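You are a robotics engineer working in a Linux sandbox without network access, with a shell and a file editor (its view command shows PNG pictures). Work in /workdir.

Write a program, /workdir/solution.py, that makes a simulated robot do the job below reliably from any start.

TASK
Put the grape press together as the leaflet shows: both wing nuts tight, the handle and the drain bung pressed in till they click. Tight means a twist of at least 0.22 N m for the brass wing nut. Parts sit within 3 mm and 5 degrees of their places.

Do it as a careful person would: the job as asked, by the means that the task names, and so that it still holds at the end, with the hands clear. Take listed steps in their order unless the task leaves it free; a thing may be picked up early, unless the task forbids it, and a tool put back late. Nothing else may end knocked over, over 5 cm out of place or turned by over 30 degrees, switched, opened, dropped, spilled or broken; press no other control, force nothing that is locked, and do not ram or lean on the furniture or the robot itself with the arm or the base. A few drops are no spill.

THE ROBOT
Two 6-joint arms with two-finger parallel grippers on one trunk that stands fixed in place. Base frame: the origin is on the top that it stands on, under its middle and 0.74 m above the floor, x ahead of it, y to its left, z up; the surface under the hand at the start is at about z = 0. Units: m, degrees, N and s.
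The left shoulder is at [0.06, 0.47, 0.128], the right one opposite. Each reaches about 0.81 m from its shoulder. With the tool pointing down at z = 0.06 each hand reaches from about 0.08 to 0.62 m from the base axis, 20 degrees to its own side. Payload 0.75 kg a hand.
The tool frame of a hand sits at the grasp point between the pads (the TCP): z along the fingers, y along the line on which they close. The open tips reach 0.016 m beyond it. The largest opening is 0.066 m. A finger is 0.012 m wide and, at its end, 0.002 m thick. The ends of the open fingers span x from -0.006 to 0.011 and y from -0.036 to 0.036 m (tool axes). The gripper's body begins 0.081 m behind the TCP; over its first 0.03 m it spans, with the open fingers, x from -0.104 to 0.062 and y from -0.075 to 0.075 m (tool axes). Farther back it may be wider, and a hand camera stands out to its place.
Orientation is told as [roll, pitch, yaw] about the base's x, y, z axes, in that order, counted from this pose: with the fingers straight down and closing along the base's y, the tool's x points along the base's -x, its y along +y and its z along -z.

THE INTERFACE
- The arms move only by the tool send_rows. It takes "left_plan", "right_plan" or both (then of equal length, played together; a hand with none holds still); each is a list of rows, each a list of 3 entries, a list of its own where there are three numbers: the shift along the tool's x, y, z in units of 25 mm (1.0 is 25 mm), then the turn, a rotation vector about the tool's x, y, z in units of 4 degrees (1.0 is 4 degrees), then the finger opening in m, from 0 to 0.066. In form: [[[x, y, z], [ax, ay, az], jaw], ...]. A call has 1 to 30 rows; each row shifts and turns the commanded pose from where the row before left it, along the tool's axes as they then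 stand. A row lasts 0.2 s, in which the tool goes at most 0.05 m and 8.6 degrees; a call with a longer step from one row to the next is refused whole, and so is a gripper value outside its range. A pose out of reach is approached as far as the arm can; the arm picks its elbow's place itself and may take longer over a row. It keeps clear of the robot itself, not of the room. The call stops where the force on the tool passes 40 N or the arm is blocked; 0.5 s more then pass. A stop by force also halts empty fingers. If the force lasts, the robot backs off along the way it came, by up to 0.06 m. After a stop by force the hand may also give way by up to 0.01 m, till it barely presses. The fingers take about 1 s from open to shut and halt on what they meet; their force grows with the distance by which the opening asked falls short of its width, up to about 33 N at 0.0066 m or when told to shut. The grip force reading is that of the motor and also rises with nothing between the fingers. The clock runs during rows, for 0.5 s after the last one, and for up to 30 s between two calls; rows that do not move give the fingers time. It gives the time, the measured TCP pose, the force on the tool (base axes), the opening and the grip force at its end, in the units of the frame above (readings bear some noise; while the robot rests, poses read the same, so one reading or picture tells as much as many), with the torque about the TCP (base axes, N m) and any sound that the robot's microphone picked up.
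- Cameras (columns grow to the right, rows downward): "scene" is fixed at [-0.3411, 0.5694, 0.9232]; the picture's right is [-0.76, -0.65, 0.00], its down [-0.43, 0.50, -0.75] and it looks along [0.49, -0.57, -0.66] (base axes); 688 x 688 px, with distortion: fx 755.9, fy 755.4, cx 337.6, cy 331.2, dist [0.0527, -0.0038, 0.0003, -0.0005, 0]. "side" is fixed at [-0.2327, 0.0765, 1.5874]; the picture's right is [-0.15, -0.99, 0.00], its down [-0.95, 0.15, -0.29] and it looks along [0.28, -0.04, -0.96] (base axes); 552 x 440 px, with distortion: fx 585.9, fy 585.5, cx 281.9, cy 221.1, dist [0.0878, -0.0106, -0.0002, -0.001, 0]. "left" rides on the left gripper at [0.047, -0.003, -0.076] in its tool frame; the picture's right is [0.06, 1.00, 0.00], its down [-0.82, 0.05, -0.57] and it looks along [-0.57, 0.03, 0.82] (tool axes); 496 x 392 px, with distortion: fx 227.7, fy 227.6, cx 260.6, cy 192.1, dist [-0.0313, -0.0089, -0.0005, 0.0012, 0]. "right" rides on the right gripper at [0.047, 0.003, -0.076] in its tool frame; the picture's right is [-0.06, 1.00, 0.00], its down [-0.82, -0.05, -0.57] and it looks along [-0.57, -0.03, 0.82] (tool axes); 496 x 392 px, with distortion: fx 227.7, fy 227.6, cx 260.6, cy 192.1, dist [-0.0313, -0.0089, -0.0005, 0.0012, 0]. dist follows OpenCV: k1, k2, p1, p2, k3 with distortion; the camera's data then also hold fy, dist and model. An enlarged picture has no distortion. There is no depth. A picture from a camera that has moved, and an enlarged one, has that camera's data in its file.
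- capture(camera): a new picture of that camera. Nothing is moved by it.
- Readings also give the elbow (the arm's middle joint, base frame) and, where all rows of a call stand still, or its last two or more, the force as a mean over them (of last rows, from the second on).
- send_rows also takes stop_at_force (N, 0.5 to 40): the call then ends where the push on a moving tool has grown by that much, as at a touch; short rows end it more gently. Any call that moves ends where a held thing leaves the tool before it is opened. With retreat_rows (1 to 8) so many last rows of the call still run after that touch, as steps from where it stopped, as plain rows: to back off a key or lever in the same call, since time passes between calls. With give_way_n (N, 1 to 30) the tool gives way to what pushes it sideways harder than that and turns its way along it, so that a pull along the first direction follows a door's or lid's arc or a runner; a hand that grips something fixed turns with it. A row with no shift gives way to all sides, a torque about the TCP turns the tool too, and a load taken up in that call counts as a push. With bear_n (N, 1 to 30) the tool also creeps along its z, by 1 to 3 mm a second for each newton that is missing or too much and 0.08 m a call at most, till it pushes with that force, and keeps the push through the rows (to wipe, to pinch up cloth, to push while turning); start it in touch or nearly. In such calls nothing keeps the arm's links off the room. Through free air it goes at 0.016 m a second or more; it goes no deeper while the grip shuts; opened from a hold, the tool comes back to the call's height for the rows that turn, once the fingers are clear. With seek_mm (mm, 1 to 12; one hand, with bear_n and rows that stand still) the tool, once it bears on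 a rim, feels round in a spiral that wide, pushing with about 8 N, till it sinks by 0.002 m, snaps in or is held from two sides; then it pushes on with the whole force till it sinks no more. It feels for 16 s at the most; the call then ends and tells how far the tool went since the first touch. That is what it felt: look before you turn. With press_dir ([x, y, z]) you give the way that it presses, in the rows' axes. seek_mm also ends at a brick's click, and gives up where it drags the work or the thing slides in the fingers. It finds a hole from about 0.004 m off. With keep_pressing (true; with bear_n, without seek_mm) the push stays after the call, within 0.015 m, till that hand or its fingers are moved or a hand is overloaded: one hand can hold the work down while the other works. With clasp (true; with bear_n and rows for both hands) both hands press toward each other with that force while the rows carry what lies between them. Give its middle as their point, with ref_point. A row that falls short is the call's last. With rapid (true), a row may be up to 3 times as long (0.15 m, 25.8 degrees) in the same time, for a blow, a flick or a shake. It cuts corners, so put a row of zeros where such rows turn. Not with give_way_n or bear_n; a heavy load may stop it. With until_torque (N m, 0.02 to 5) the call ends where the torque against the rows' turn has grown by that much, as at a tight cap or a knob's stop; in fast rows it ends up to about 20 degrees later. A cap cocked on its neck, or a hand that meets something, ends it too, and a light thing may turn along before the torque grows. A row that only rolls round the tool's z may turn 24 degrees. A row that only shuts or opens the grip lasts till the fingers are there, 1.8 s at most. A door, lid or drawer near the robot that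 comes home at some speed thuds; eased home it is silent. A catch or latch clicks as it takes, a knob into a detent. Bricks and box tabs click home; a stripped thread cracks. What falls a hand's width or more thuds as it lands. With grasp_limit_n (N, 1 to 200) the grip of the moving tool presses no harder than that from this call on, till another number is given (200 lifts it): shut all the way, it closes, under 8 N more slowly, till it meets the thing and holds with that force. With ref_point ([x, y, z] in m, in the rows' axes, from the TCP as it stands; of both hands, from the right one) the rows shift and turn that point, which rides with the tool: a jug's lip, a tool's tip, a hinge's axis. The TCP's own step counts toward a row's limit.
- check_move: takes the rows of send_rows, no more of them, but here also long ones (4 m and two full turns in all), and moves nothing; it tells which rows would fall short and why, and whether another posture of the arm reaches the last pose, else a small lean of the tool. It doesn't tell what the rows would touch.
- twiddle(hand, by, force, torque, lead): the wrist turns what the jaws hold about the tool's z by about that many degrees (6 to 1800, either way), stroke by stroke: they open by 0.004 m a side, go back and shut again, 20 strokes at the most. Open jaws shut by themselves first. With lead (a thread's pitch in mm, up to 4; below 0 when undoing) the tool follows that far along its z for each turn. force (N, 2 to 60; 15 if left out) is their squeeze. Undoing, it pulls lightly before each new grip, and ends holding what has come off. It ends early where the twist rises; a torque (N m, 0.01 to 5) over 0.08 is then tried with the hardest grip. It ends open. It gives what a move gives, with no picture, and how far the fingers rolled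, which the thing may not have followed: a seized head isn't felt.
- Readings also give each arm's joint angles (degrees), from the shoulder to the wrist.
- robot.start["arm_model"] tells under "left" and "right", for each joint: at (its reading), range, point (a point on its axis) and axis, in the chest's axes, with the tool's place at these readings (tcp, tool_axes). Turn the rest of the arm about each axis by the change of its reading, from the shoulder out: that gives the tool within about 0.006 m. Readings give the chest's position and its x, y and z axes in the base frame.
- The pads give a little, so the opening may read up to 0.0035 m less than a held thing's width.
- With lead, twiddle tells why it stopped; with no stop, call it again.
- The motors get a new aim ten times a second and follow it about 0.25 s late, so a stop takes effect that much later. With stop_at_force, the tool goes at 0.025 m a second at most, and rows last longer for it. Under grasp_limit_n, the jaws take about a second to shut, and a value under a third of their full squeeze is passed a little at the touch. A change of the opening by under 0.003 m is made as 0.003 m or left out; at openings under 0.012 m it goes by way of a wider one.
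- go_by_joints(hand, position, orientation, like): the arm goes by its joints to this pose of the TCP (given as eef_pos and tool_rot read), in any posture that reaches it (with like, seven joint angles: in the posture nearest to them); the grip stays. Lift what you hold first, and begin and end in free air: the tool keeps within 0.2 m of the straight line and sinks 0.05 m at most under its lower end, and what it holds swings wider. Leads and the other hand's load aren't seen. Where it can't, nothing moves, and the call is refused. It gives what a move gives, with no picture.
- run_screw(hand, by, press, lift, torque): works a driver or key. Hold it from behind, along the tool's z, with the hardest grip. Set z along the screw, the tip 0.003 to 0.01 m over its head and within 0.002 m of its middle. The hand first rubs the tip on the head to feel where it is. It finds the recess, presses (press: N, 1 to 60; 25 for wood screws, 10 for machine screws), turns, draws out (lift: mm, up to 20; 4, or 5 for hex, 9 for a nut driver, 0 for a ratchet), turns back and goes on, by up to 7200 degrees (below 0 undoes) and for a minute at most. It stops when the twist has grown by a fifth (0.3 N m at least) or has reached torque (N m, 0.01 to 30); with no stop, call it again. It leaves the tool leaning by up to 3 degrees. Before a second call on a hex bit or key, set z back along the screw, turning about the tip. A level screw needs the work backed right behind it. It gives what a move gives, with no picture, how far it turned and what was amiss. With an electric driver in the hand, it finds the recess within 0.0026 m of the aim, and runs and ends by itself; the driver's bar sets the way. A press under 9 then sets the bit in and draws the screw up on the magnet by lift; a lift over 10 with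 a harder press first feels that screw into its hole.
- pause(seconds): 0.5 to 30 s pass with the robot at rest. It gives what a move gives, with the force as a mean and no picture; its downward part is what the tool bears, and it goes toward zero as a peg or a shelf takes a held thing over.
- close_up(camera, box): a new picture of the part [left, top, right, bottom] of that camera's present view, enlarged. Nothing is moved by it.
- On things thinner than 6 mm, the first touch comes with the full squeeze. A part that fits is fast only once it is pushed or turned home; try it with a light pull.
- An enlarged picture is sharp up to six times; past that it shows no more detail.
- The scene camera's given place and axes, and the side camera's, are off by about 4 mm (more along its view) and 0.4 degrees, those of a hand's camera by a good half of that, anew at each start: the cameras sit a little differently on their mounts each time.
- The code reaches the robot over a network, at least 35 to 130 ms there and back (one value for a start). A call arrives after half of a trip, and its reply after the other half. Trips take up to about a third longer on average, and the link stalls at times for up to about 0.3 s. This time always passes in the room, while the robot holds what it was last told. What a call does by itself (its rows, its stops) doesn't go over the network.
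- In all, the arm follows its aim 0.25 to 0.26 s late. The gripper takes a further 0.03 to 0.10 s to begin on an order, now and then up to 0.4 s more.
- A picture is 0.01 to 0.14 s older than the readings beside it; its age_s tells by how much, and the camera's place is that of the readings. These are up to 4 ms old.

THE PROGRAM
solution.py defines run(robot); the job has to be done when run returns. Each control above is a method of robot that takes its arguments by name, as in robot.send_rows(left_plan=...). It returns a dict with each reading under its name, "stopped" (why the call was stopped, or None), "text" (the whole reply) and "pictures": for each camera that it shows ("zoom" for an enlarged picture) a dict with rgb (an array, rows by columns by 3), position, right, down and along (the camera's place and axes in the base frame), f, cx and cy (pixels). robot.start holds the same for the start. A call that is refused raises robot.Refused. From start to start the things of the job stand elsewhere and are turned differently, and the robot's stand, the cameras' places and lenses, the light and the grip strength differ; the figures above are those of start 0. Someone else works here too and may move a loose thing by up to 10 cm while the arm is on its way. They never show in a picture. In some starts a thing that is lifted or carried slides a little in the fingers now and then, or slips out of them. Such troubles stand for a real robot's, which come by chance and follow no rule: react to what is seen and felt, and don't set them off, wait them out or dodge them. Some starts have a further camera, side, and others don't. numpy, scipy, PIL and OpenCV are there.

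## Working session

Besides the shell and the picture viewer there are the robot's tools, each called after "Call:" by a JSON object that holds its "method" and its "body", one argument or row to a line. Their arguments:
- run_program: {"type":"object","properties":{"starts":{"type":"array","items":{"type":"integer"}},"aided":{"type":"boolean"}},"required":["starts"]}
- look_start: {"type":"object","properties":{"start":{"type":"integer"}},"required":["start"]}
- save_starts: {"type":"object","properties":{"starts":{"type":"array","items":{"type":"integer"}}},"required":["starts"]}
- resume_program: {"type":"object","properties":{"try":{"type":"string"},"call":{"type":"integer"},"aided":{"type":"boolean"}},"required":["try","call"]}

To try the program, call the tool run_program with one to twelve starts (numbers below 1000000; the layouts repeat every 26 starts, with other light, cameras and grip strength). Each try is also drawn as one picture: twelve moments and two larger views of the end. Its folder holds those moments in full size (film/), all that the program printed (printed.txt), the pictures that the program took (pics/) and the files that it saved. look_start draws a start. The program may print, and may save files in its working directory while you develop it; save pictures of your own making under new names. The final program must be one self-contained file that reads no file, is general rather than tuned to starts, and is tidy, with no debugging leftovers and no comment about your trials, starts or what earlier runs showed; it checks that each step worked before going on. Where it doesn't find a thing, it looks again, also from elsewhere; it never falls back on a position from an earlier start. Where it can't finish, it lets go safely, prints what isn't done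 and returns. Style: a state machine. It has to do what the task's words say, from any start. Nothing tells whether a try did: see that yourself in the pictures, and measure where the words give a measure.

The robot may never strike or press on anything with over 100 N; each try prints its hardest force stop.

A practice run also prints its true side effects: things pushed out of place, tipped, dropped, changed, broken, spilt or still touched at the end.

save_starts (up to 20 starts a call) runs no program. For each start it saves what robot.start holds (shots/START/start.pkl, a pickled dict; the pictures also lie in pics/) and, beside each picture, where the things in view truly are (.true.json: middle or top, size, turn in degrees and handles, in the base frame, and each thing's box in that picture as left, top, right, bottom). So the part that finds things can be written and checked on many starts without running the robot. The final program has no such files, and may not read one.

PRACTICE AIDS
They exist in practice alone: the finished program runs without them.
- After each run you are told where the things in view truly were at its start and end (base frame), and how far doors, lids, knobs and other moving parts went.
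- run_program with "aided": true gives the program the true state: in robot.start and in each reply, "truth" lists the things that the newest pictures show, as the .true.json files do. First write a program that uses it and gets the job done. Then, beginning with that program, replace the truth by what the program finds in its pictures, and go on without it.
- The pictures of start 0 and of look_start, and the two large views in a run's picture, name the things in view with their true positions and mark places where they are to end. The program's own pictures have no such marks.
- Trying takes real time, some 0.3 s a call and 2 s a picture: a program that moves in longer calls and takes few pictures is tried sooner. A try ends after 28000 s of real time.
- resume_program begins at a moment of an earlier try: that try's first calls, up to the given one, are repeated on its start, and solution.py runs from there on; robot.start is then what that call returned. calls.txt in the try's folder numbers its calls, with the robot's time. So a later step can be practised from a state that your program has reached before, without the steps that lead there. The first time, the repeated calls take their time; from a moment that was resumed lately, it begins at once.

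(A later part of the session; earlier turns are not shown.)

```bash
cd /workdir && cat src/e_arm.py src/j_hands.py
```

```text
# ---------------------------------------------------------------- the arms

UPPER_ARM, FOREARM, WRIST = np.array([0.05955, 0, 0.3]), 0.3, 0.1997
JOINT_MIN = np.array([-171, -100, 22, -171, -101, -171]) * DEG
JOINT_MAX = np.array([171, 66, 170, 171, 122, 171]) * DEG
FINGERS_DOWN = np.diag([-1.0, 1.0, -1.0])
OPEN = 0.066
ROW_TIME = 0.2

LINK_MASSES = np.array([0.79, 0.32, 0.41, 0.115, 0.6])
SAG = np.array([0, 0.2, 0.1, 0.9, 0.8, 0]) * DEG           # per N m of the arm's own weight
GIVE = np.array([0.42, 0.42, 0.25, 1.5, 1.5, 2.0]) * DEG   # per N m of load
PLAY = np.array([0.22, 0.52, 0.25, 0.25, 0.28, 0.38]) * DEG
PLAY_GROWTH = np.array([0, 0.1, 0.08, 0, 0, 0]) * DEG      # per N m
CREEP = np.array([0.1, 0.14, 0.12, 0.2, 0.15, 0.22]) * DEG  # per second, at full play

FINGER_SECTIONS = [(16, -4, 8.5, 0, 2), (-46, -23, 28, 3.5, 22), (-53, -25, 30.5, 4, 23), (-60, -24, 27, 4.5, 23),
                   (-81, -14, 18, 5, 23)]
FINGERS = [in_mm(hull([(x, side * y, z) for z, x0, x1, y0, y1 in FINGER_SECTIONS
                       for x in (x0, x1) for y in (y0, y1)], BLACK)) for side in (1, -1)]


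def finger_edges():
    """The edges at which the open fingers stand out against the bench in their own camera."""
    corners = np.array([(-12.3, 2.3, -25), (-0.9, 0, 16), (9, 0, 16), (9, 1.3, 16), (17.2, 13.6, -20)]) * MM + Y * OPEN / 2
    edges = np.array([(1, 0), (2, 1), (4, 3), (5, 6), (6, 7), (8, 9)])
    return Mesh(np.vstack([corners, corners * (1, -1, 1)]), [], STEEL, edges, np.tile(-UP, (6, 2, 1)),
                np.ones(6, bool), np.full(6, STEEL))


def least_bend(mass):
    """The elbow angle below which the joints' friction reads as a force that comes near to stopping the arm."""
    return (60 + 70 * mass) * DEG


class Stopped(Exception):
    """A move was cut short."""


def angles_of(R):
    return Rotation.from_matrix(R @ FINGERS_DOWN).as_euler("xyz", degrees=True).tolist()


class Arm:
    """One arm: its kinematics, its calibration, and moves that make up for sag and friction.

    Joint vectors are true angles, that is readings plus the calibrated offsets.
    """

    def __init__(self, robot, hand):
        self.robot, self.hand = robot, hand
        self.side = 1 if hand == "left" else -1
        self.shoulder = np.add(robot.start["chest position"], robot.start["arm_model"][hand]["point"][1])
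        self.offsets, self.mount_error = np.zeros(6), np.zeros(6)
        self.bias, self.more_play = np.zeros(6), np.zeros(6)
        self.jaw, self.load, self.push, self.aim = OPEN, None, None, None
        self.clicked, self.adrift, self.daring = False, True, 13 * DEG
        self.read(robot.start)
        self.lens = self.nominal_mount = self.white = None

    # kinematics

    def chain(self, q):
        """The tool's pose, and a point on and the direction of each joint's axis."""
        R1 = rot_z(q[0])
        elbow = self.shoulder + R1 @ rot_y(q[1]) @ UPPER_ARM
        R3 = R1 @ rot_y(q[1] + q[2])
        wrist = elbow + R3[:, 2] * FOREARM
        R4 = R3 @ rot_z(q[3])
        R6 = R4 @ rot_y(q[4]) @ rot_z(q[5])
        return (pose(wrist + R6[:, 2] * WRIST, R6), np.array([self.shoulder, self.shoulder, elbow, wrist, wrist, wrist]),
                np.array([UP, R1[:, 1], R1[:, 1], R3[:, 2], R4[:, 1], R6[:, 2]]))

    def forward(self, q):
        return self.chain(q)[0]

    def jacobian(self, q, point=None):
        T, points, axes = self.chain(q)
        return np.vstack([np.cross(axes, (T[:3, 3] if point is None else point) - points).T, axes.T])

    def postures(self, T):
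        """The joint vectors within the limits that put the tool at T."""
        d = T[:3, 3] - T[:3, 2] * WRIST - self.shoulder
        upper, kink = norm(UPPER_ARM), math.atan2(UPPER_ARM[0], UPPER_ARM[2])
        cosine = (d @ d - upper ** 2 - FOREARM ** 2) / (2 * upper * FOREARM)
        if abs(cosine) > 1:
            return []
        bend, waist = math.acos(cosine), math.atan2(d[1], d[0])
        lean = (math.atan2(math.hypot(d[0], d[1]), d[2]) - kink
                - math.atan2(FOREARM * math.sin(bend), upper + FOREARM * cosine))
        M = (rot_z(waist) @ rot_y(lean + bend + kink)).T @ T[:3, :3]
        roll, pitch, spin = math.atan2(M[1, 2], M[0, 2]), math.acos(min(1.0, M[2, 2])), math.atan2(M[2, 1], -M[2, 0])
        both = [np.array([waist, lean, bend + kink, *w])
                for w in ((roll, pitch, spin), (wrap(roll + math.pi), -pitch, wrap(spin + math.pi)))]
        return [q for q in both if self.allows(q)]

    def allows(self, q):
        return bool(np.all((q - self.offsets >= JOINT_MIN) & (q - self.offsets <= JOINT_MAX)))

    def strain(self, q, mass=0.0):
        """How awkward a posture is: stretched, folded, near a limit, or with a straight or twisted wrist."""
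        margin = np.minimum(q - self.offsets - JOINT_MIN, JOINT_MAX - q + self.offsets).min()
        excess = np.array([(least_bend(mass) - q[2]) / DEG / (13 - 12 * mass), (q[2] / DEG - 138) / 12, (12 - margin / DEG) / 6,
                           (28 - abs(q[4]) / DEG) / 12, (abs(q[3]) / DEG - 50) / 70])
        return float((np.maximum(excess, 0) ** 2).sum())

    def posture_near(self, T, q, within=40 * DEG):
        return next((p for p in self.postures(T) if np.abs(p - q).max() < within), None)

    def solve(self, T, q, weight=1e-3):
        """The joint vector near q that suits the pose T best."""
        start, scale = q, np.array([1, 1, 1, 0.1, 0.1, 0.1])
        for _ in range(4):
            J = self.jacobian(q) * scale[:, None]
            q = q + np.linalg.solve(J.T @ J + weight ** 2 * np.eye(6),
                                    J.T @ (offset(self.forward(q), T) * scale) + weight ** 2 * (start - q))
        return q

    def straight(self, q, T, step=0.01):
        """Joint vectors along the straight line from q to the pose T, or None where there are none."""
        start = self.forward(q)
        way = offset(start, T)
        count = max(1, math.ceil(max(norm(way[:3]) / step, norm(way[3:]) / (5 * DEG))))
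        path = [q]
        for k in range(1, count + 1):
            path.append(self.posture_near(nudged(start, way * k / count), path[-1], 25 * DEG))
            if path[-1] is None:
                return None
        return path

    # readings

    def read(self, reply):
        angles = np.radians(reply[self.hand + "_joint angles"])[[0, 1, 3, 4, 5, 6]]
        angles[[0, 3, 5]] *= -self.side
        R = Rotation.from_euler("xyz", reply[self.hand + "_tool_rot"], degrees=True).as_matrix() @ FINGERS_DOWN
        self.reading = self.solve(pose(reply[self.hand + "_eef_pos"], R), angles, 0.1)
        self.width = reply[self.hand + "_width"]
        self.force = np.array(reply[self.hand + "_force"])
        self.reply = reply
        self.clicked |= any(line.startswith("heard") and ("snap" in line or "click" in line) for line in reply["text"].splitlines())

    @property
    def q(self):
        return self.reading + self.offsets

    @property
    def tool(self):
        return self.forward(self.q)

    @property
    def mass(self):
        return self.load[0] if self.load else 0.0

    @property
    def mount(self):
        return nudged(self.nominal_mount, self.mount_error)

    def camera(self, reading):
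        return self.forward(reading + self.offsets) @ self.mount

    def read_mount(self):
        self.read(self.robot.pause(seconds=3.0))
        self.lens = Picture(self.robot.capture(camera=self.hand)["pictures"][self.hand])
        self.nominal_mount = inverse(self.forward(self.reading)) @ self.lens.camera

    def photo(self, box=None):
        """A new picture of the hand camera, or an enlarged part of it."""
        if box is None:
            data = self.robot.capture(camera=self.hand)["pictures"][self.hand]
        else:
            data = self.robot.close_up(camera=self.hand, box=[int(v) for v in box])["pictures"]["zoom"]
        picture = Picture(data, white=self.white)
        self.reading = self.solve(picture.camera @ inverse(self.nominal_mount), self.reading, 0.01)
        picture.arm, picture.reading, picture.width = self, self.reading, self.width
        return picture

    def fingers(self, T, width):
        return [(mesh, T @ pose((0, side * width / 2, 0))) for mesh, side in zip(FINGERS, (1, -1))]

    # moves

    def command(self, q, drag):
        """The joint command that holds the arm at q; drag, from -1 to 1, is the friction to be overcome."""
        T, points, axes = self.chain(q)
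        shoulder, elbow, wrist = points[0], points[2], points[3]
        centres = np.array([shoulder + 0.68 * (elbow - shoulder), elbow + 0.35 * (wrist - elbow),
                            elbow + 0.83 * (wrist - elbow), wrist + 0.045 * T[:3, 2], wrist + 0.11 * T[:3, 2]])
        levers = np.cross(axes, UP) * 9.81
        carried = np.triu(np.ones((6, 6)))[:, 1:] * LINK_MASSES
        own = np.einsum("jk,jki,ji->j", carried, centres[None] - points[:, None], levers)
        load = np.zeros(6)
        if self.load is not None:
            mass, centre = self.load
            load = mass * np.einsum("ji,ji->j", place(T, centre) - points, levers)
        if self.push is not None:
            force, point = self.push
            load = load - np.cross(axes, place(T, point) - points) @ force
        play = PLAY + PLAY_GROWTH * np.abs(own + load) + self.more_play
        command = q - self.offsets - SAG * own - GIVE * load + self.bias + drag * play
        return np.clip(command, JOINT_MIN - 2 * DEG, JOINT_MAX + 2 * DEG)

    def go_by_joints(self, command):
        like = np.insert(np.degrees(command) * (-self.side, 1, 1, -self.side, 1, -self.side), 2, 0)
        aim = self.forward(command)
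        self.read(self.robot.go_by_joints(hand=self.hand, position=aim[:3, 3].tolist(),
                                          orientation=angles_of(aim[:3, :3]), like=like.tolist()))
        self.aim, self.adrift = aim, bool(self.reply["stopped"])

    def take_aim(self):
        """Sets the commanded pose outright, so that later rows start from a known one."""
        self.aim, self.adrift = self.forward(self.reading), True
        with contextlib.suppress(self.robot.Refused):
            self.go_by_joints(self.command(self.q, 0))

    def paced(self, path, speed):
        """The path cut into one joint vector per row, easing in and out."""
        path = np.array(path)
        poses = [self.forward(q) for q in path]
        cost = [max(norm(d[:3]) / 0.036, norm(d[3:]) / (7.4 * DEG), np.abs(b - a).max() / (10 * DEG))
                for a, b, d in zip(path, path[1:], map(offset, poses, poses[1:]))]
        speed = np.broadcast_to(speed, len(path))
        at = np.r_[0, np.cumsum(cost / np.minimum(speed[1:], speed[:-1]))]
        count = math.ceil(at[-1] + 0.9) if at[-1] > 0.5 else 1
        steps = np.ones(count)
        steps[[0, -1]] = 0.5
        marks = np.r_[0, np.cumsum(steps)] / steps.sum() * at[-1]
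        return np.stack([np.interp(marks, at, column) for column in path.T], 1)

    def stretched(self, bend):
        return bend < least_bend(self.mass) - self.daring

    def stepped(self, marks):
        """Where the arm is stretched, lets shoulder and elbow take turns, so that their friction does not add up."""
        out = [marks[0]]
        for first in range(0, len(marks) - 1, 3):
            stretch = marks[first:first + 4]
            a, b = stretch[0], stretch[-1]
            if not self.stretched(min(a[2], b[2])) or (b[1] - a[1]) * (b[2] - a[2]) >= 0:
                out += list(stretch[1:])
                continue
            middle, corner = (a + b) / 2, (a + b) / 2
            corner[1:3] = np.minimum(a, b)[1:3]
            corner = self.solve(shifted(self.forward(middle), self.chain(corner)[1][3] - self.chain(middle)[1][3]), corner)
            out += [a + s * (corner - a) for s in (0, 0.25, 0.75, 1, 1, 1)] + [corner + s * (b - corner) for s in (0.25, 0.75, 1, 1)]
        return np.array(out)

    def play(self, rows, aim, **options):
        """Sends rows that end at the pose `aim`, and tells why they were stopped, if they were.

        A stop or a pose out of reach shifts the commanded pose, so that is then set anew.
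        """
        self.read(self.robot.send_rows(**{self.hand + "_plan": rows}, **options))
        self.aim, stopped = aim, self.reply["stopped"]
        if stopped or "out of reach" in self.reply["text"]:
            self.take_aim()
            return stopped or "out of reach"
        return None

    def send(self, aims, **options):
        if self.adrift:
            self.take_aim()
        marks = [self.aim]
        for aim in aims:
            before, way = marks[-1], offset(marks[-1], aim)
            count = max(1, math.ceil(max(norm(way[:3]) / 0.049, norm(way[3:]) / (8.5 * DEG))))
            marks += [nudged(before, way * (k + 1) / count) for k in range(count)]
        steps = [inverse(a) @ b for a, b in zip(marks, marks[1:])]
        rows = [[(step[:3, 3] / 0.025).tolist(), (turn_vector(step[:3, :3]) / (4 * DEG)).tolist(), self.jaw] for step in steps]
        for first in range(0, len(rows), 30):
            stopped = self.play(rows[first:first + 30], marks[min(first + 30, len(rows))], **options)
            if stopped:
                raise Stopped(stopped)

    def follow(self, path, speed=1.0, **options):
        """Moves along the joint vectors of a path and comes to rest at its end."""
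        self.track(self.stepped(self.paced(path, speed)), **options)

    def sway_to(self, T, point, sway, twist=0.0, turning=0.13, rows=28, period=7):
        """A short move to T, during which a point in the tool's axes swings by `sway` and twists to and fro.

        The direction of the swing turns, so that the point crosses its middle from all sides.
        """
        J = self.jacobian(self.q, place(self.tool, point))[[0, 1, 2, 5]] * np.array([1, 1, 0.5, 0.1])[:, None]
        share = J.T * np.array([1, 0.002, 0.5, 1, 1, 1])[:, None]
        phase = np.arange(rows + 1) * 2 * math.pi / period
        size = np.interp(np.linspace(0, 1, rows + 1), [0, 0.1, 0.85, 1], [0, 0.7, 1.2, 0])
        way = np.sin(phase) * np.exp(1j * (turning * phase + np.random.uniform(0, 6.3)))
        wanted = size * np.array([sway * way.real, sway * way.imag, 0 * phase, 0.1 * twist * np.sin(0.62 * phase)])
        swaying = share @ np.linalg.solve(J @ share + 1e-4 * np.eye(4), wanted)
        self.track(self.solve(T, self.q) + swaying.T, learn=False, sinking=True, relax=False)

    def track(self, marks, learn=True, relax=True, sinking=False, **options):
        """Plays one joint vector per row."""
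        marks = np.vstack([marks[:1], marks, marks[-1:]])
        steps = np.vstack([np.zeros(6), np.diff(marks, axis=0), np.zeros(6)])
        drags = np.clip((steps[:-2] + 1.01 * steps[1:-1] + steps[2:]) / (3 * ROW_TIME * CREEP), -1, 1)
        if sinking:
            drags[:, 1] = 1
        else:
            taking_turns = self.stretched(marks[1:, 2]) & (drags[:, 1] * drags[:, 2] < 0.01)
            drags[taking_turns, 1:3] = np.clip(drags[taking_turns, 1:3].sum(1, keepdims=True), -1, 1)
        aims = [self.forward(self.command(q, drag)) for q, drag in zip(marks[1:], drags)]
        if relax:
            aims.append(self.forward(self.command(marks[-1], 0)))
        self.send(aims, **options)
        miss = marks[-1] - self.q
        if learn and np.abs(miss).max() < 1.5 * DEG:
            miss = np.clip(miss, -0.6 * DEG, 0.6 * DEG) * (np.abs(drags[-1]) > 0.5)
            self.bias = np.clip(self.bias + 0.35 * miss, -0.7 * DEG, 0.7 * DEG)
            self.more_play = np.clip(self.more_play + 0.35 * miss * np.sign(drags[-1]), -0.6 * PLAY, PLAY)

    def settle(self, T, points=((0, 0, 0),), tolerance=0.5 * MM, tries=3, height=0.4):
        """Small moves until points, given in the tool's axes, lie where the pose T puts them; height counts less."""
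        for attempt in range(tries + 1):
            miss = np.linalg.norm((place(self.tool, points) - place(T, points)) * (1, 1, height), axis=1).max()
            if miss < tolerance or attempt == tries:
                return miss
            self.follow([self.q, self.solve(T, self.q)], 0.3)

    def roll(self, angle, step, **options):
        """Turns the tool about its own z axis; tells whether that ended early."""
        count = math.ceil(abs(angle) / step - 1e-6)
        row = [[0, 0, 0], [0, 0, angle / count / (4 * DEG)], self.jaw]
        return self.play([row] * count, self.aim @ pose(R=rot_z(angle)), **options)

    @property
    def twist(self):
        """The torque that works against a turn of the tool about its z axis."""
        return -float(np.dot(self.reply[self.hand + "_ft_torque"], self.forward(self.reading)[:3, 2]))

    def set_jaw(self, width, **options):
        self.jaw = float(np.clip(width, 0, OPEN))
        self.send([self.aim], **options)


# ---------------------------------------------------------------- taking, carrying and leaving things

class Setback(Exception):
    """A step did not go as planned."""


class Hands(Planner):
    """The moves that all steps share.  One arm works at a time while the other waits at home."""

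    def __init__(self, robot):
        super().__init__(robot)
        self.held = self.hold = self.holder = None

    def balls(self, arm, jaw=None):
        if self.holder is arm:
            return carried_balls(self.held.kind, self.hold, arm.width)
        return np.vstack([hand_balls(arm.jaw), hand_balls(arm.jaw if jaw is None else jaw)])

    def route(self, arm, q, jaw=None):
        path = free_path(arm, arm.q, q, self.balls(arm, jaw), self.solids(self.held))
        if path is None:
            raise Setback("no free path")
        return path

    def travel(self, arm, path, jaw=None):
        room = path_gaps(arm, path, self.balls(arm, jaw), self.solids(self.held))
        if jaw is not None:
            arm.jaw = jaw
        arm.follow(path, np.clip(room / 0.025, 0.25, 1.0))

    def go(self, arm, q, jaw=None):
        self.travel(arm, self.route(arm, q, jaw), jaw)

    def move(self, arm, q, jaw=None):
        for other in self.arms:
            if other is not arm and np.abs(other.q - self.home(other)).max() > 5 * DEG:
                self.arm = other
                self.go(other, self.home(other), OPEN)
        self.arm = arm
        self.go(arm, q, jaw)

    def line(self, arm, T, speed=0.3, **options):
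        path = arm.straight(arm.q, T, 0.005)
        if path is None:
            raise Setback("out of reach")
        arm.follow(path, speed, **options)

    def back_off(self, arm, direction):
        """Draws the hand back in a straight line, as far as it has room and reach for."""
        for length in (0.04, 0.02, 0.008):
            path = arm.straight(arm.q, shifted(arm.tool, direction * length), 0.005)
            if path is not None:
                room = path_gaps(arm, path, self.balls(arm), self.solids(self.held))
                if room[-1] > min(room[0], 5 * MM) - 1 * MM:
                    return arm.follow(path, 0.3, learn=False)

    # looking closely

    def close_photo(self, arm, points, margin):
        """An enlarged picture around some points."""
        local = place(inverse(arm.camera(arm.reading)), points)
        uv, size = arm.lens.pixels(local), arm.lens.size
        pad = margin * arm.lens.f[0] / max(0.05, local[:, 2].mean())
        low, high = np.clip(uv.min(0) - pad, 0, size), np.clip(uv.max(0) + pad, 0, size)
        half = size / 2 * max(0.2, ((high - low) / size).max())
        if half[0] > 0.42 * size[0]:
            return arm.photo()
        centre = np.clip((low + high) / 2, half, size - half)
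        return arm.photo(np.r_[centre - half, centre + half])

    def refit(self, arm, thing, shift=4.0, lean=0.8, depth=1.2):
        """Fits a resting thing anew in a close picture."""
        kind = thing.kind
        picture = self.close_photo(arm, place(thing.T, kind.balls[:, :3]), 3 * shift * MM)
        view, fits = self.view(picture, self.blockers(thing)), []
        for T in [thing.T] if thing.T[2, 2] > 0.7 else [thing.T, spun(thing.T, thing.centre, math.pi)]:
            cov = spread((shift, shift, depth), (lean, lean, max(1.5, 0.04 * shift / kind.radius)))
            fits.append(find_pose(kind.mesh, T, about(cov, T[:3, 3] - thing.centre), [view]))
        fit = max(fits, key=lambda fit: fit.share)
        LOG('refit', kind.name, f6(offset(thing.T, fit.T)), fit.share, fit.count)  #D
        SHOW('refit ' + kind.name, view, (kind.mesh, fit.T))  #D
        if fit.share < 0.3 or fit.count < 40:
            self.lose(thing, thing.centre)
            raise Setback(f"the {kind.name} is not where it was")
        thing.T = fit.T

    def lose(self, thing, near):
        """Notes that a thing has to be looked for, first of all near a point."""
        if thing is self.held:
            self.held = self.holder = self.arm.load = None
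        self.things.remove(thing)
        thing.seat = None
        self.lost.append((thing, near))

    def see_hold(self, arm):
        """Measures how the held thing sits in the fingers."""
        kind = self.held.kind
        picture = self.close_photo(arm, place(arm.tool @ self.hold, kind.balls[:, :3]), 0.012)
        view, tool = self.view(picture, self.blockers(self.held)), arm.forward(picture.reading + arm.offsets)
        droop = np.r_[0, 0, 0, np.cross(place(self.hold, kind.centre) - PINCH * MM, tool[2, :3])] * 4 * DEG / 0.07
        best = None
        for scale in (1, 3):
            cov = spread((2 * scale, 0.7, 2 * scale), (1.5, 4 * scale, 1.5)) + np.outer(droop, droop)
            cov = turned(about(cov, self.hold[:3, 3] - PINCH * MM), tool[:3, :3])
            fit = find_pose(kind.mesh, tool @ self.hold, cov, [view], 2 + scale, 1500 * scale)
            LOG('hold', kind.name, f6(offset(self.hold, inverse(tool) @ fit.T)), fit.share, fit.count, 'w', arm.width * 1e3)  #D
            best = fit if best is None or fit.share > best.share + 0.05 else best
            if best.share > 0.5:
                break
        fit = best
        SHOW('hold ' + kind.name, view, (kind.mesh, fit.T))  #D
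        if fit.share < 0.35 or fit.count < 40:
            raise Setback(f"the {kind.name} has slipped")
        self.hold = inverse(tool) @ fit.T

    def open_view(self, arm, path):
        """The index of the last posture on a path at which nothing hides the held thing from the camera."""
        points = place(inverse(arm.mount) @ self.hold, self.held.kind.balls[:, :3])
        points = points[arm.lens.inside(arm.lens.pixels(points)) & (points[:, 2] > 0.02)]
        hiding = []
        for q in path:
            view = View(arm.lens, arm.forward(q) @ arm.mount, self.blockers(self.held))
            hiding.append(hidden(points * (1 + 0.03 / np.linalg.norm(points, axis=1, keepdims=True)), view.blockers).sum())
        return len(path) - 1 - int(np.argmin(hiding[::-1]))

    def see_press(self, arm):
        """The base's pose as this arm finds it from where it stands; the beam shows it too, once it is on."""
        picture, calibration = arm.photo(), self.calibration
        beams = [beam for beam in self.all(BEAM) if beam.seat]
        mesh = joined(BASE.mesh, *[BEAM.mesh.moved(BEAM_SEAT.T[:3, 3], BEAM_SEAT.T[:3, :3]) for _ in beams])
        blockers = self.blockers(self.base, self.held, *beams)
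        if self.holder is arm:
            blockers.append((self.held.kind.mesh, arm.tool @ self.hold))
        view, prior = self.view(picture, blockers), calibration.base
        fit = fit_pose(mesh, prior, calibration.doubt(arm, picture.reading) + spread(0.8, 0.15), [view])
        LOG('base', f6(offset(prior, fit.T)), fit.share, fit.count, 'sd', f6(np.sqrt(np.diag(fit.cov))))  #D
        SHOW('base', view, (mesh, fit.T))  #D
        return fit.T if fit.share > 0.4 and fit.count > 80 else prior

    # taking and leaving

    def grasp(self, arm, thing, grip, stop):
        self.move(arm, stop.back, grip.opening)
        self.refit(arm, thing)
        thing.T = min(thing.kind.alike(thing.T), key=lambda T: norm(offset(T, stop.T)[3:]))
        if not thing.kind.turns:
            thing.T = thing.T @ flat_pose(0, 0, yaw_of(inverse(thing.T) @ stop.T))
        if norm(offset(thing.T, stop.T)[3:]) > 20 * DEG:
            raise Setback(f"the {thing.kind.name} lies another way")
        tool = thing.T @ grip.T
        arm.settle(tool @ pose(-Z * BACK_OFF), tolerance=1.5 * MM, tries=1)
        self.line(arm, tool)
        LOG('at', f6(offset(tool, arm.tool)), 'q', arm.q / DEG)  #D
        if arm.settle(tool, tolerance=0.8 * MM, height=0.7) > 3 * MM:
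            raise Setback(f"the hand does not get to the {thing.kind.name}")
        before = arm.tool
        arm.set_jaw(0)
        LOG('shut', f6(offset(tool, arm.tool)), arm.width * 1e3, arm.reply[arm.hand + '_finger_force'])  #D
        if not max(1 * MM, grip.width - 4.5 * MM) < arm.width < grip.width + 2 * MM:
            raise Setback(f"the fingers missed the {thing.kind.name}")
        hold = inverse(before) @ thing.T
        pinched = place(grip.T, PINCH * MM)
        hold[1, 3] -= place(hold, pinched)[1]
        self.held, self.hold, self.holder = thing, hold, arm
        arm.load = thing.kind.mass, place(hold, thing.kind.centre)
        self.line(arm, raised(arm.tool, LIFT))

    def posture_for(self, arm, T, q):
        """The posture near q that puts the held thing at the pose T."""
        found = arm.posture_near(T @ inverse(self.hold), q)
        if found is None:
            raise Setback("out of reach")
        return found

    def bring(self, arm, T, speed, **options):
        """Moves the held thing straight to the pose T, and tells how far above that it has stayed."""
        self.line(arm, T @ inverse(self.hold), speed, **options)
        return self.height_over(arm, T)

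    def height_over(self, arm, T):
        """How far the held thing's highest point is above where the pose T puts it."""
        points = self.held.kind.balls[:, :3]
        return (place(arm.tool @ self.hold, points) - place(T, points))[:, 2].max()

    def let_go(self, arm, opening, back_off=BACK_OFF):
        self.held.T = arm.tool @ self.hold
        self.held = self.holder = arm.load = None
        arm.follow([arm.q, arm.q], learn=False, relax=False)
        arm.set_jaw(opening)
        if back_off:
            self.line(arm, arm.tool @ pose(-Z * back_off), 0.4)
```

```bash
cd /workdir && cat src/f_space.py src/i_plan.py src/h_cell.py
```

```text
# ---------------------------------------------------------------- clearance and paths

def gaps(balls, solids, far=0.03, floor=0.0):
    """For each set of balls (x, y, z, radius), its least distance from the solids and the bench top."""
    balls = np.asarray(balls)
    least = np.minimum((balls[..., 2] - balls[..., 3]).min(1) - floor, far)
    if not solids:
        return least
    low = balls[..., 2] - balls[..., 3] < max(s.high[2] for s in solids) + far
    owner, balls = np.nonzero(low)[0], balls[low]
    if not len(balls):
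        return least
    centres, radii = balls[:, :3], balls[:, 3]
    lows, highs = centres - radii[:, None] - far, centres + radii[:, None] + far
    all_low, all_high = lows.min(0), highs.max(0)
    for solid in solids:
        if np.all(solid.low < all_high) and np.all(solid.high > all_low):
            near = np.flatnonzero(np.all((lows < solid.high) & (highs > solid.low), axis=1))
            if len(near):
                np.minimum.at(least, owner[near], solid.distance(centres[near]) - radii[near])
    return least


def finger_balls():
    sections = np.array(FINGER_SECTIONS, float)[::-1]
    balls = []
    for z in np.r_[np.arange(16, -25, -3.0), np.arange(-27, -82, -6.0)]:
        x0, x1, y0, y1 = (np.interp(z, sections[:, 0], sections[:, k]) for k in range(1, 5))
        xs = np.linspace(x0, x1, 2 + int((x1 - x0) / 11))
        balls += [(x, y, z, (16 - z) / 40) for x in xs for y in (y0, y1)]
        balls += [(x, (y0 + y1) / 2, z, (16 - z) / 40) for x in (x0, x1) if y1 - y0 > 10]
    return np.array(balls) * MM


FINGER_BALLS = finger_balls()
BODY_BALLS = np.array([(x, y, -92, 14) for x in (-7, 10) for y in np.linspace(-65, 65, 9)]
                      + [(-82, y, z, 25) for y in (-6, 6) for z in (-112, -122)]
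                      + [(-50, 0, -126, 18), (48, 0, -87, 16), (30, 0, -95, 14), (0, -25, -112, 20), (0, 25, -112, 20)]
                      + [(0, 0, z, 36) for z in (-128, -152, -176, -200)]) * MM


def hand_balls(width):
    finger = FINGER_BALLS + (0, width / 2, 0, 0)
    return np.vstack([finger, finger * (1, -1, 1, 1), BODY_BALLS])


def balls_at(T, balls):
    return np.column_stack([place(T, balls[:, :3]), balls[:, 3]])


def arm_balls(arm, q, balls):
    """The balls that ride with the tool, and those of the forearm."""
    T, points, _ = arm.chain(q)
    forearm = np.column_stack([np.linspace(points[2], points[3], 9)[:-1], np.full(8, 0.036)])
    return np.vstack([balls_at(T, balls), forearm])


def path_gaps(arm, path, balls, solids, far=0.03):
    return gaps([arm_balls(arm, q, balls) for q in path], solids, far)


def arched(arm, start, goal, height):
    """The joint line between two postures, with the wrist lifted by a height between its ends."""
    reach = norm(arm.forward(start)[:3, 3] - arm.forward(goal)[:3, 3]) + 2 * height
    count = max(3, math.ceil(max(reach / 0.018, np.abs(goal - start).max() / (5 * DEG))))
    path = []
    for s in np.linspace(0, 1, count + 1):
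        lift = height * min(1.0, 6 * s * (1 - s)) if height else 0.0
        eased = s if not height else s * s * (3 - 2 * s)
        q = start + eased * (goal - start)
        if lift:
            d = arm.chain(q)[1][3] - arm.shoulder + UP * lift
            length = min(norm(d), max(0.54 - 0.13 * arm.mass, norm(d - UP * lift)))
            upper, kink = norm(UPPER_ARM), math.atan2(UPPER_ARM[0], UPPER_ARM[2])
            bend = math.acos((length ** 2 - upper ** 2 - FOREARM ** 2) / (2 * upper * FOREARM))
            lean = (math.acos(min(1.0, d[2] / length)) - kink
                    - math.atan2(FOREARM * math.sin(bend), upper + FOREARM * math.cos(bend)))
            pitch = q[4] + (q[1] + q[2] - lean - bend - kink) * math.cos(q[3])
            pitch = np.clip(pitch, JOINT_MIN[4] + arm.offsets[4], JOINT_MAX[4] + arm.offsets[4])
            q = np.array([q[0], lean, bend + kink, q[3], pitch, q[5]])
        path.append(q)
    return path


def keeps_clear(arm, path, balls, solids, margin):
    """Whether a path keeps a margin from the solids; near its ends, as much as they allow."""
    found = path_gaps(arm, path, balls, solids, margin)
    tips = np.array([arm.forward(q)[:3, 3] for q in path])
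    way = np.r_[0, np.cumsum(np.maximum(np.linalg.norm(np.diff(tips, axis=0), axis=1),
                                        0.1 * np.abs(np.diff(path, axis=0)).max(1)))]
    near_ends = np.minimum(found[0] + 0.15 * np.maximum(way - 0.03, 0), found[-1] + 0.15 * np.maximum(way[-1] - way - 0.03, 0))
    return bool(np.all(found >= np.minimum(margin, 0.8 * near_ends - 0.0005)))


def ways_out(arm, q, balls, solids):
    """Straight strokes that lead from a posture into freer air, the most promising first."""
    T, here = arm.forward(q), path_gaps(arm, [q], balls, solids)[0]
    shifts = [UP * z for z in (0.05, 0.12)] + [d * r + UP * z for d in around(12) for r, z in ((0.045, 0.005), (0.09, 0.02))]
    found = []
    for shift in shifts:
        path = arm.straight(q, shifted(T, shift), 0.006)
        if path is not None and arm.strain(path[-1], arm.mass) < max(3.0, arm.strain(q, arm.mass)):
            room = path_gaps(arm, path, balls, solids)
            if room.min() > min(0.75 * here - 0.0005, 0.008):
                found.append((room[-1] + room.min() - 0.05 * norm(shift[:2]) - 0.004 * arm.strain(path[-1], arm.mass), path))
    return [path for _, path in sorted(found, key=lambda pair: -pair[0])]


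def free_path(arm, start, goal, balls, solids, margin=0.02):
    """A joint path that keeps clear of the solids, or None."""
    def bridge(out, into):
        for height in (0, 0.03, 0.06, 0.1, 0.15, 0.2):
            middle = arched(arm, out[-1], into[-1], height)
            if keeps_clear(arm, middle, balls, solids, margin):
                return out[:-1] + middle + into[-2::-1]
        return None
    path = bridge([start], [goal])
    if path is None:
        outs, intos = ([[q]] + ways_out(arm, q, balls, solids)[:4] for q in (start, goal))
        pairs = sorted(itertools.product(range(len(outs)), range(len(intos))), key=sum)[1:]
        path = next(filter(None, (bridge(outs[i], intos[j]) for i, j in pairs)), None)
    return path


# ---------------------------------------------------------------- planning a transfer

BACK_OFF, NUT_BACK_OFF, LIFT, STROKE = 0.04, 0.014, 0.028, 180 * DEG
NEVER = 1e3


class Stop:
    """A place to take or leave a thing: its pose, and the postures backed off from it, at it, and with it lifted."""

    def __init__(self, cost=NEVER, T=None, back=None, at=None, lifted=None):
        self.cost, self.T, self.back, self.at, self.lifted = cost, T, back, at, lifted


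def near(solids, point, reach=0.4):
    return [s for s in solids if np.all(s.low < point + reach) and np.all(s.high > point - reach)]


def reachable_stops(arm, grip, poses, lift, back_off, roll):
    for T in poses:
        tool = T @ grip.T
        for at in arm.postures(tool) if tool[2, 2] < 0.1 else ():
            back = arm.posture_near(tool @ pose(-Z * back_off), at)
            lifted = arm.posture_near(raised(tool, lift), at, 60 * DEG)
            if back is not None and lifted is not None and at[5] + roll < JOINT_MAX[5]:
                cost = max(arm.strain(back), arm.strain(at, grip.mass), arm.strain(lifted, grip.mass))
                if cost < 5:
                    yield Stop(cost, T, back, at, lifted)


def best_stop(arm, grip, poses, lift, solids, opening, surcharge=0.0, back_off=BACK_OFF, roll=0.0):
    """The easiest stop for a thing at one of the poses among the solids, with some roll of the wrist to spare."""
    best, open_hand, shut_hand = Stop(), hand_balls(opening), hand_balls(grip.width)
    for stop in sorted(reachable_stops(arm, grip, poses, lift, back_off, roll), key=lambda stop: stop.cost):
        if stop.cost >= best.cost:
            break
        tool = stop.T @ grip.T
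        sweep = [arm_balls(arm, q, open_hand) for q in np.linspace(stop.at, stop.back, 4)]
        sweep += [arm_balls(arm, arm.solve(raised(tool, s * lift), stop.at + s * (stop.lifted - stop.at)), shut_hand)
                  for s in np.linspace(0, 1, 2 + int(lift / 0.02))[1:]]
        room = min(gaps(sweep, near(solids, tool[:3, 3]), 0.01, floor=-0.005).min(), gaps(sweep[:1], []).min() * 3)
        stop.cost += (max(0.0, 0.009 - room) / 0.004) ** 2 - 400 * min(0.0, gaps(sweep[:4], GUARDED, floor=-1).min())
        if room > 1.5 * MM and stop.cost < best.cost:
            best = stop
    best.cost += surcharge
    return best


class Transfer:
    """One arm's way to bring a thing from where it is to another stop."""

    def __init__(self, arm, thing, grip, take, leave):
        self.arm, self.thing, self.grip, self.take, self.leave = arm, thing, grip, take, leave
        self.cost, self.rest = grip.cost + take.cost + leave.cost, None
        if self.cost < NEVER:
            self.cost += 0.05 * travel_time(arm, take.lifted, leave.lifted)


def cheapest(options):
    return min(options, key=lambda option: option.cost)


class Planner(Cell):
    """Chooses the arm, the grip and the postures for a transfer."""

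    def ways(self, kind):
        return [(arm, grip) for arm in self.arms for grip in kind.grips]

    def parts_to_come(self, kind):
        """The solids of the parts that will be in the press by the time that a kind of part is wanted."""
        filled = [thing.seat for thing in self.things]
        seats = itertools.takewhile(lambda seat: seat.kind is not kind, SEATS)
        return [solid.moved(self.base.T @ seat.T) for seat in seats if seat not in filled for solid in seat.kind.solids]

    def takes(self, thing, T=None, solids=None, to_fit=False):
        """For each arm and grip, the stop that takes a thing."""
        poses = thing.kind.alike(thing.T if T is None else T)
        solids = self.solids(thing) if solids is None else solids
        return [best_stop(arm, grip, poses, LIFT, solids, grip.opening, thing.failures[arm, grip] + thing.failures[arm])
                if grip.fits or not to_fit else Stop() for arm, grip in self.ways(thing.kind)]

    def leaves(self, seat, solids):
        """For each arm and grip, the stop that leaves a part at its seat."""
        T = raised(self.base.T @ seat.T, seat.slide)
        poses, options = seat.kind.alike(T), {}
        if seat.kind is NUT:
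            poses = [T @ flat_pose(0, 0, yaw * DEG) for yaw in range(0, 360, 15)]
            options = dict(back_off=NUT_BACK_OFF, roll=STROKE + 12 * DEG)
        stops = [best_stop(arm, grip, poses, seat.lift, solids, grip.release, **options) if grip.fits else Stop()
                 for arm, grip in self.ways(seat.kind)]
        for stop in stops if seat.kind is NUT else ():
            stop.cost *= 2.5
        return stops

    def transfer(self, thing, takes, leaves):
        return cheapest(Transfer(arm, thing, grip, take, leave)
                        for (arm, grip), take, leave in zip(self.ways(thing.kind), takes, leaves))

    def spots(self, thing, least):
        """Resting poses for a part on free places of the bench, with the room around each."""
        kind, found = thing.kind, []
        solids = self.solids(thing) + [tube(125, 0, 200).moved(self.base.T)]
        yaws = range(0, 360 if kind in (BUNG, HANDLE) else 180 if kind.turns else 1, 45)
        for x, y, yaw in itertools.product(np.arange(0.1, 0.54, 0.03), np.arange(-0.54, 0.55, 0.03), yaws):
            found.append(flat_pose(x, y, yaw * DEG) @ kind.rests[0])
        balls = kind.balls[::max(1, len(kind.balls) // 60)]
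        room = np.min([gaps([balls_at(raised(T, z), balls) for T in found], solids, 0.05, -1) for z in (-0.035, 0, 0.035)], 0)
        return [(T, gap) for T, gap in zip(found, room) if gap > least]

    def relay(self, thing, leaves, least=0.02):
        """A transfer to a place on the bench from which one of the stops `leaves` is within reach."""
        takes, ways, best, least_cost = self.takes(thing), self.ways(thing.kind), None, NEVER
        arms = [cheapest(Transfer(arm, thing, grip, stop, stop) for (arm, grip), stop in zip(ways, stops)).arm
                for stops in (takes, leaves)]
        solids = self.solids(thing) + self.parts_to_come(thing.kind)

        def guess(spot):
            reach = [norm(spot[0][:2, 3] - arm.shoulder[:2]) for arm in arms]
            return max(0.48, *reach) + max(0.0, 0.27 - min(reach)) - 2 * spot[1] + 0.05 * norm(spot[0][:2, 3] - thing.T[:2, 3])
        for index, (T, room) in enumerate(sorted(self.spots(thing, least), key=guess)[:150]):
            stops = downs = self.takes(thing, T, solids)
            if thing.kind.set_down is not thing.kind.rests[0]:
                downs = self.takes(thing, T @ thing.kind.set_down, solids)
            first, second = self.transfer(thing, takes, downs), self.transfer(thing, stops, leaves)
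            first.rest = T
            cost = first.cost + second.cost + (0.05 - room) / 0.02
            if cost < least_cost:
                best, least_cost = first, cost
            if least_cost < 1.5 + index / 8:
                break
        return best, least_cost

    def crowds(self, beam):
        """Whether the loose beam reaches over or close to the press or another part."""
        others = [s for thing in self.things if thing is not beam and thing.kind.grips for s in thing.solids()]
        shadow = [balls_at(raised(beam.T, z), BEAM.balls) for z in (-0.04, 0)]
        return gaps(shadow, others + self.base.solids(), floor=-1).min() < 0.02

    def will_be_shut_in(self, thing):
        """Whether a loose part lies so close to the press that it will be hard to take once the press has grown."""
        coming = self.parts_to_come(thing.kind)
        if thing.checked is thing.T or not coming or norm(thing.T[:2, 3] - self.base.T[:2, 3]) > 0.2 + thing.kind.radius:
            return False
        fixed = self.solids(*[other for other in self.things if other.kind.grips and not other.seat])
        now, later = (cheapest(self.takes(thing, solids=solids)).cost for solids in (fixed, fixed + coming))
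        if later < max(2.5, now + 1):
            thing.checked = thing.T
        return thing.checked is not thing.T

    def share_out(self, seats):
        """The transfer for the first of some like seats that leaves easy parts for the others, and that seat's stops."""
        things, leaves = self.loose(seats[0].kind), []
        solids = self.solids(*things[:len(things) == 1])
        for seat in seats:
            leaves.append(self.leaves(seat, solids))
            solids = solids + [solid.moved(self.base.T @ seat.T) for solid in seat.kind.solids]
        options = [[self.transfer(thing, takes, stops) for stops in leaves]
                   for thing, takes in ((thing, self.takes(thing, to_fit=True)) for thing in things)]
        rows, columns = linear_sum_assignment([[min(option.cost, 12) for option in row] for row in options])
        LOG('share', [(options[r][k].arm.hand[0], STAVE.grips.index(options[r][k].grip) if seats[0].kind is STAVE else 0, round(min(options[r][k].cost, 99), 1)) for k, r in sorted(zip(columns, rows))])  #D
        return options[rows[np.argmin(columns)]][0], leaves[0]


def carried_balls(kind, hold, width):
    return np.vstack([hand_balls(width), balls_at(hold, kind.balls)])

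# ---------------------------------------------------------------- the work cell

STAND = [tube(54, 0, 90), tube(36, 0, 700)] + [tube(r, 0, z, at=(60, y)) for y in (470, -470)
                                                for r, z in ((106, 22), (78, 90), (62, 180))]
GUARDED = [tube(r, 0, z, at=(60, y)) for y in (470, -470) for r, z in ((125, 60), (110, 180))] + [tube(60, 0, 700)]
UNSEEN = [box(2000, 2000, 0, 195), box(400, 2000, 0, 265, at=(690, 0))]
SURVEY_SPOTS = np.array([(x, side * y) for side in (1, -1) for x, y in
                         ((0.2, 0.64), (0.43, 0.56), (0.22, 0.36), (0.44, 0.3), (0.1, 0.16), (0.36, 0.06))])


class Cell:
    """Both arms, their cameras, and what they have seen of the bench."""

    def __init__(self, robot):
        self.robot = robot
        self.arms = [Arm(robot, hand) for hand in HANDS]
        self.fixed_cameras = [name for name in robot.start["pictures"] if name not in HANDS]
        self.calibration, self.pictures, self.things, self.lost = None, [], [], []

    def home(self, arm):
        return np.array([-8 * arm.side, -22, 88, 0, 105, -8 * arm.side]) * DEG

    def view(self, picture, blockers=()):
        arm = picture.arm
        if arm is None:
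            return View(picture, picture.camera, blockers)
        tool = arm.forward(picture.reading + arm.offsets)
        return View(picture, tool @ arm.mount, arm.fingers(tool, picture.width) + list(blockers))

    def fixed_photo(self, name):
        return Picture(self.robot.capture(camera=name)["pictures"][name])

    def go_high(self, arm, q):
        path = free_path(arm, arm.q, q, hand_balls(OPEN), self.solids() + UNSEEN)
        if path is not None:
            arm.follow(path)
        return path is not None

    def high_viewpoints(self, arm, target, distances, **options):
        found = viewpoints(arm, target, distances, **options)
        clear = path_gaps(arm, found, hand_balls(OPEN), self.solids() + UNSEEN, 0.04)
        return [q for q, gap in zip(found, clear) if gap > 0.03]

    def rise(self):
        for arm in self.arms:
            for top in (0.29, 0.26, 0.23):
                path = arm.straight(arm.q, raised(arm.tool, max(0.005, top - arm.tool[2, 3])))
                if path is not None:
                    arm.follow(path, learn=False)
                    break
            arm.read_mount()

    def photograph(self, arm, targets):
        """Takes a picture of each place on the bench from high above."""
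        for x, y in targets:
            target = np.array([x, y, 0])

            def cost(q):
                ray = unit(target - arm.camera(q - arm.offsets)[:3, 3])
                return travel_time(arm, arm.q, q) + 6 * (1 + ray[2])
            for q in sorted(self.high_viewpoints(arm, target, (0.36, 0.42), aside=-22 * DEG), key=cost):
                if self.go_high(arm, q):
                    self.pictures.append(arm.photo())
                    break
        self.go_high(arm, self.home(arm))

    def survey(self, targets):
        """Pictures of places on the bench, each by the nearer arm, and those of the fixed cameras."""
        for arm in self.arms:
            self.photograph(arm, [(x, y) for x, y in targets if (y >= 0) == (arm.side > 0)])
        self.pictures += [self.fixed_photo(name) for name in self.fixed_cameras]

    def find_base(self):
        views = [self.view(picture) for picture in self.pictures]
        fits = []
        for group in [views] + [[view] for view in views]:
            for score, T in Survey(group).places(BASE, np.eye(4), 1):
                if score > 0.35:
                    fits += [(find_pose(BASE.mesh, T, spread((10, 10, 6), (2, 2, 5)), [view]), view) for view in group[:1]]
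        fit, view = max(fits, key=lambda pair: pair[0].share * min(1, pair[0].count / 250)
                        + 0.2 * (pair[1].picture.arm is None))
        self.calibration = Calibration(self.arms, flat_pose(*fit.T[:2, 3], yaw_of(fit.T)))
        for arm in self.arms:
            self.calibration.add_fingers(arm, [picture for picture in self.pictures if picture.arm is arm])
        return fit

    def sight_base(self, picture, blockers=(), least=0.42):
        """Fits the base in a hand camera's picture and, if it shows well, improves the calibration."""
        calibration = self.calibration
        doubt = calibration.doubt(picture.arm, picture.reading)
        wide = np.trace(doubt[:3, :3]) > (5 * MM) ** 2
        fit = find_pose(BASE.mesh, calibration.base, doubt + spread(1.5, 0.5), [self.view(picture, blockers)],
                        tries=4 if wide else 1, samples=5000 if wide else 300)
        good = fit.share > least and fit.count > 150
        if good:
            calibration.add(picture.arm, picture.reading, fit)
        return fit if good else None

    def calibrate(self, arm, wanted=7):
        calibration, seen = self.calibration, 0
        options = self.high_viewpoints(arm, calibration.base[:3, 3] + UP * 0.03, (0.3, 0.34))
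        noise = np.linalg.inv(spread((0.3, 0.3, 0.8), 0.25))

        def worth(q):
            gain = np.linalg.slogdet(np.eye(6) + noise @ calibration.doubt(arm, q - arm.offsets))[1]
            time = travel_time(arm, arm.q, q)
            return (gain if seen else 0) - 0.35 * time - 0.05 * time ** 2
        while options and seen < wanted:
            q = options.pop(int(np.argmax([worth(q) for q in options])))
            if arm.allows(q) and self.go_high(arm, q):
                self.pictures.append(arm.photo())
                seen += self.sight_base(self.pictures[-1]) is not None
        return seen

    def find_things(self):
        survey = Survey([self.view(picture) for picture in self.pictures])
        self.base = Thing(BASE, self.calibration.base)
        self.things = [self.base]
        survey.explain(BASE.mesh, self.base.T)
        for kind in (LEAFLET, FULL_RACK, FULL_RACK, BEAM, FOLLOWER, HOOP, TOP, CRADLE, HANDLE, BLOCK, NUT, NUT, BUNG):
            score, T = survey.find(kind)
            if score > 0.3:
                survey.explain(kind.mesh, T)
                self.things.append(Thing(RACK if kind is FULL_RACK else kind, T))
                if kind is FULL_RACK:
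                    self.things += [Thing(STAVE, T @ pose(np.r_[at, RACK_FLOOR_Z] * MM)) for at in POCKETS]
            elif kind.grips:
                self.lost.append((Thing(kind, np.eye(4)), None))
        self.pictures = []

    def all(self, kind):
        return [thing for thing in self.things if thing.kind is kind]

    def loose(self, kind):
        return [thing for thing in self.all(kind) if thing.seat is None]

    def solids(self, *without):
        return STAND + [solid for thing in self.things if thing not in without for solid in thing.solids()]

    def blockers(self, *without):
        return [(thing.kind.mesh, thing.T) for thing in self.things if thing not in without]
```

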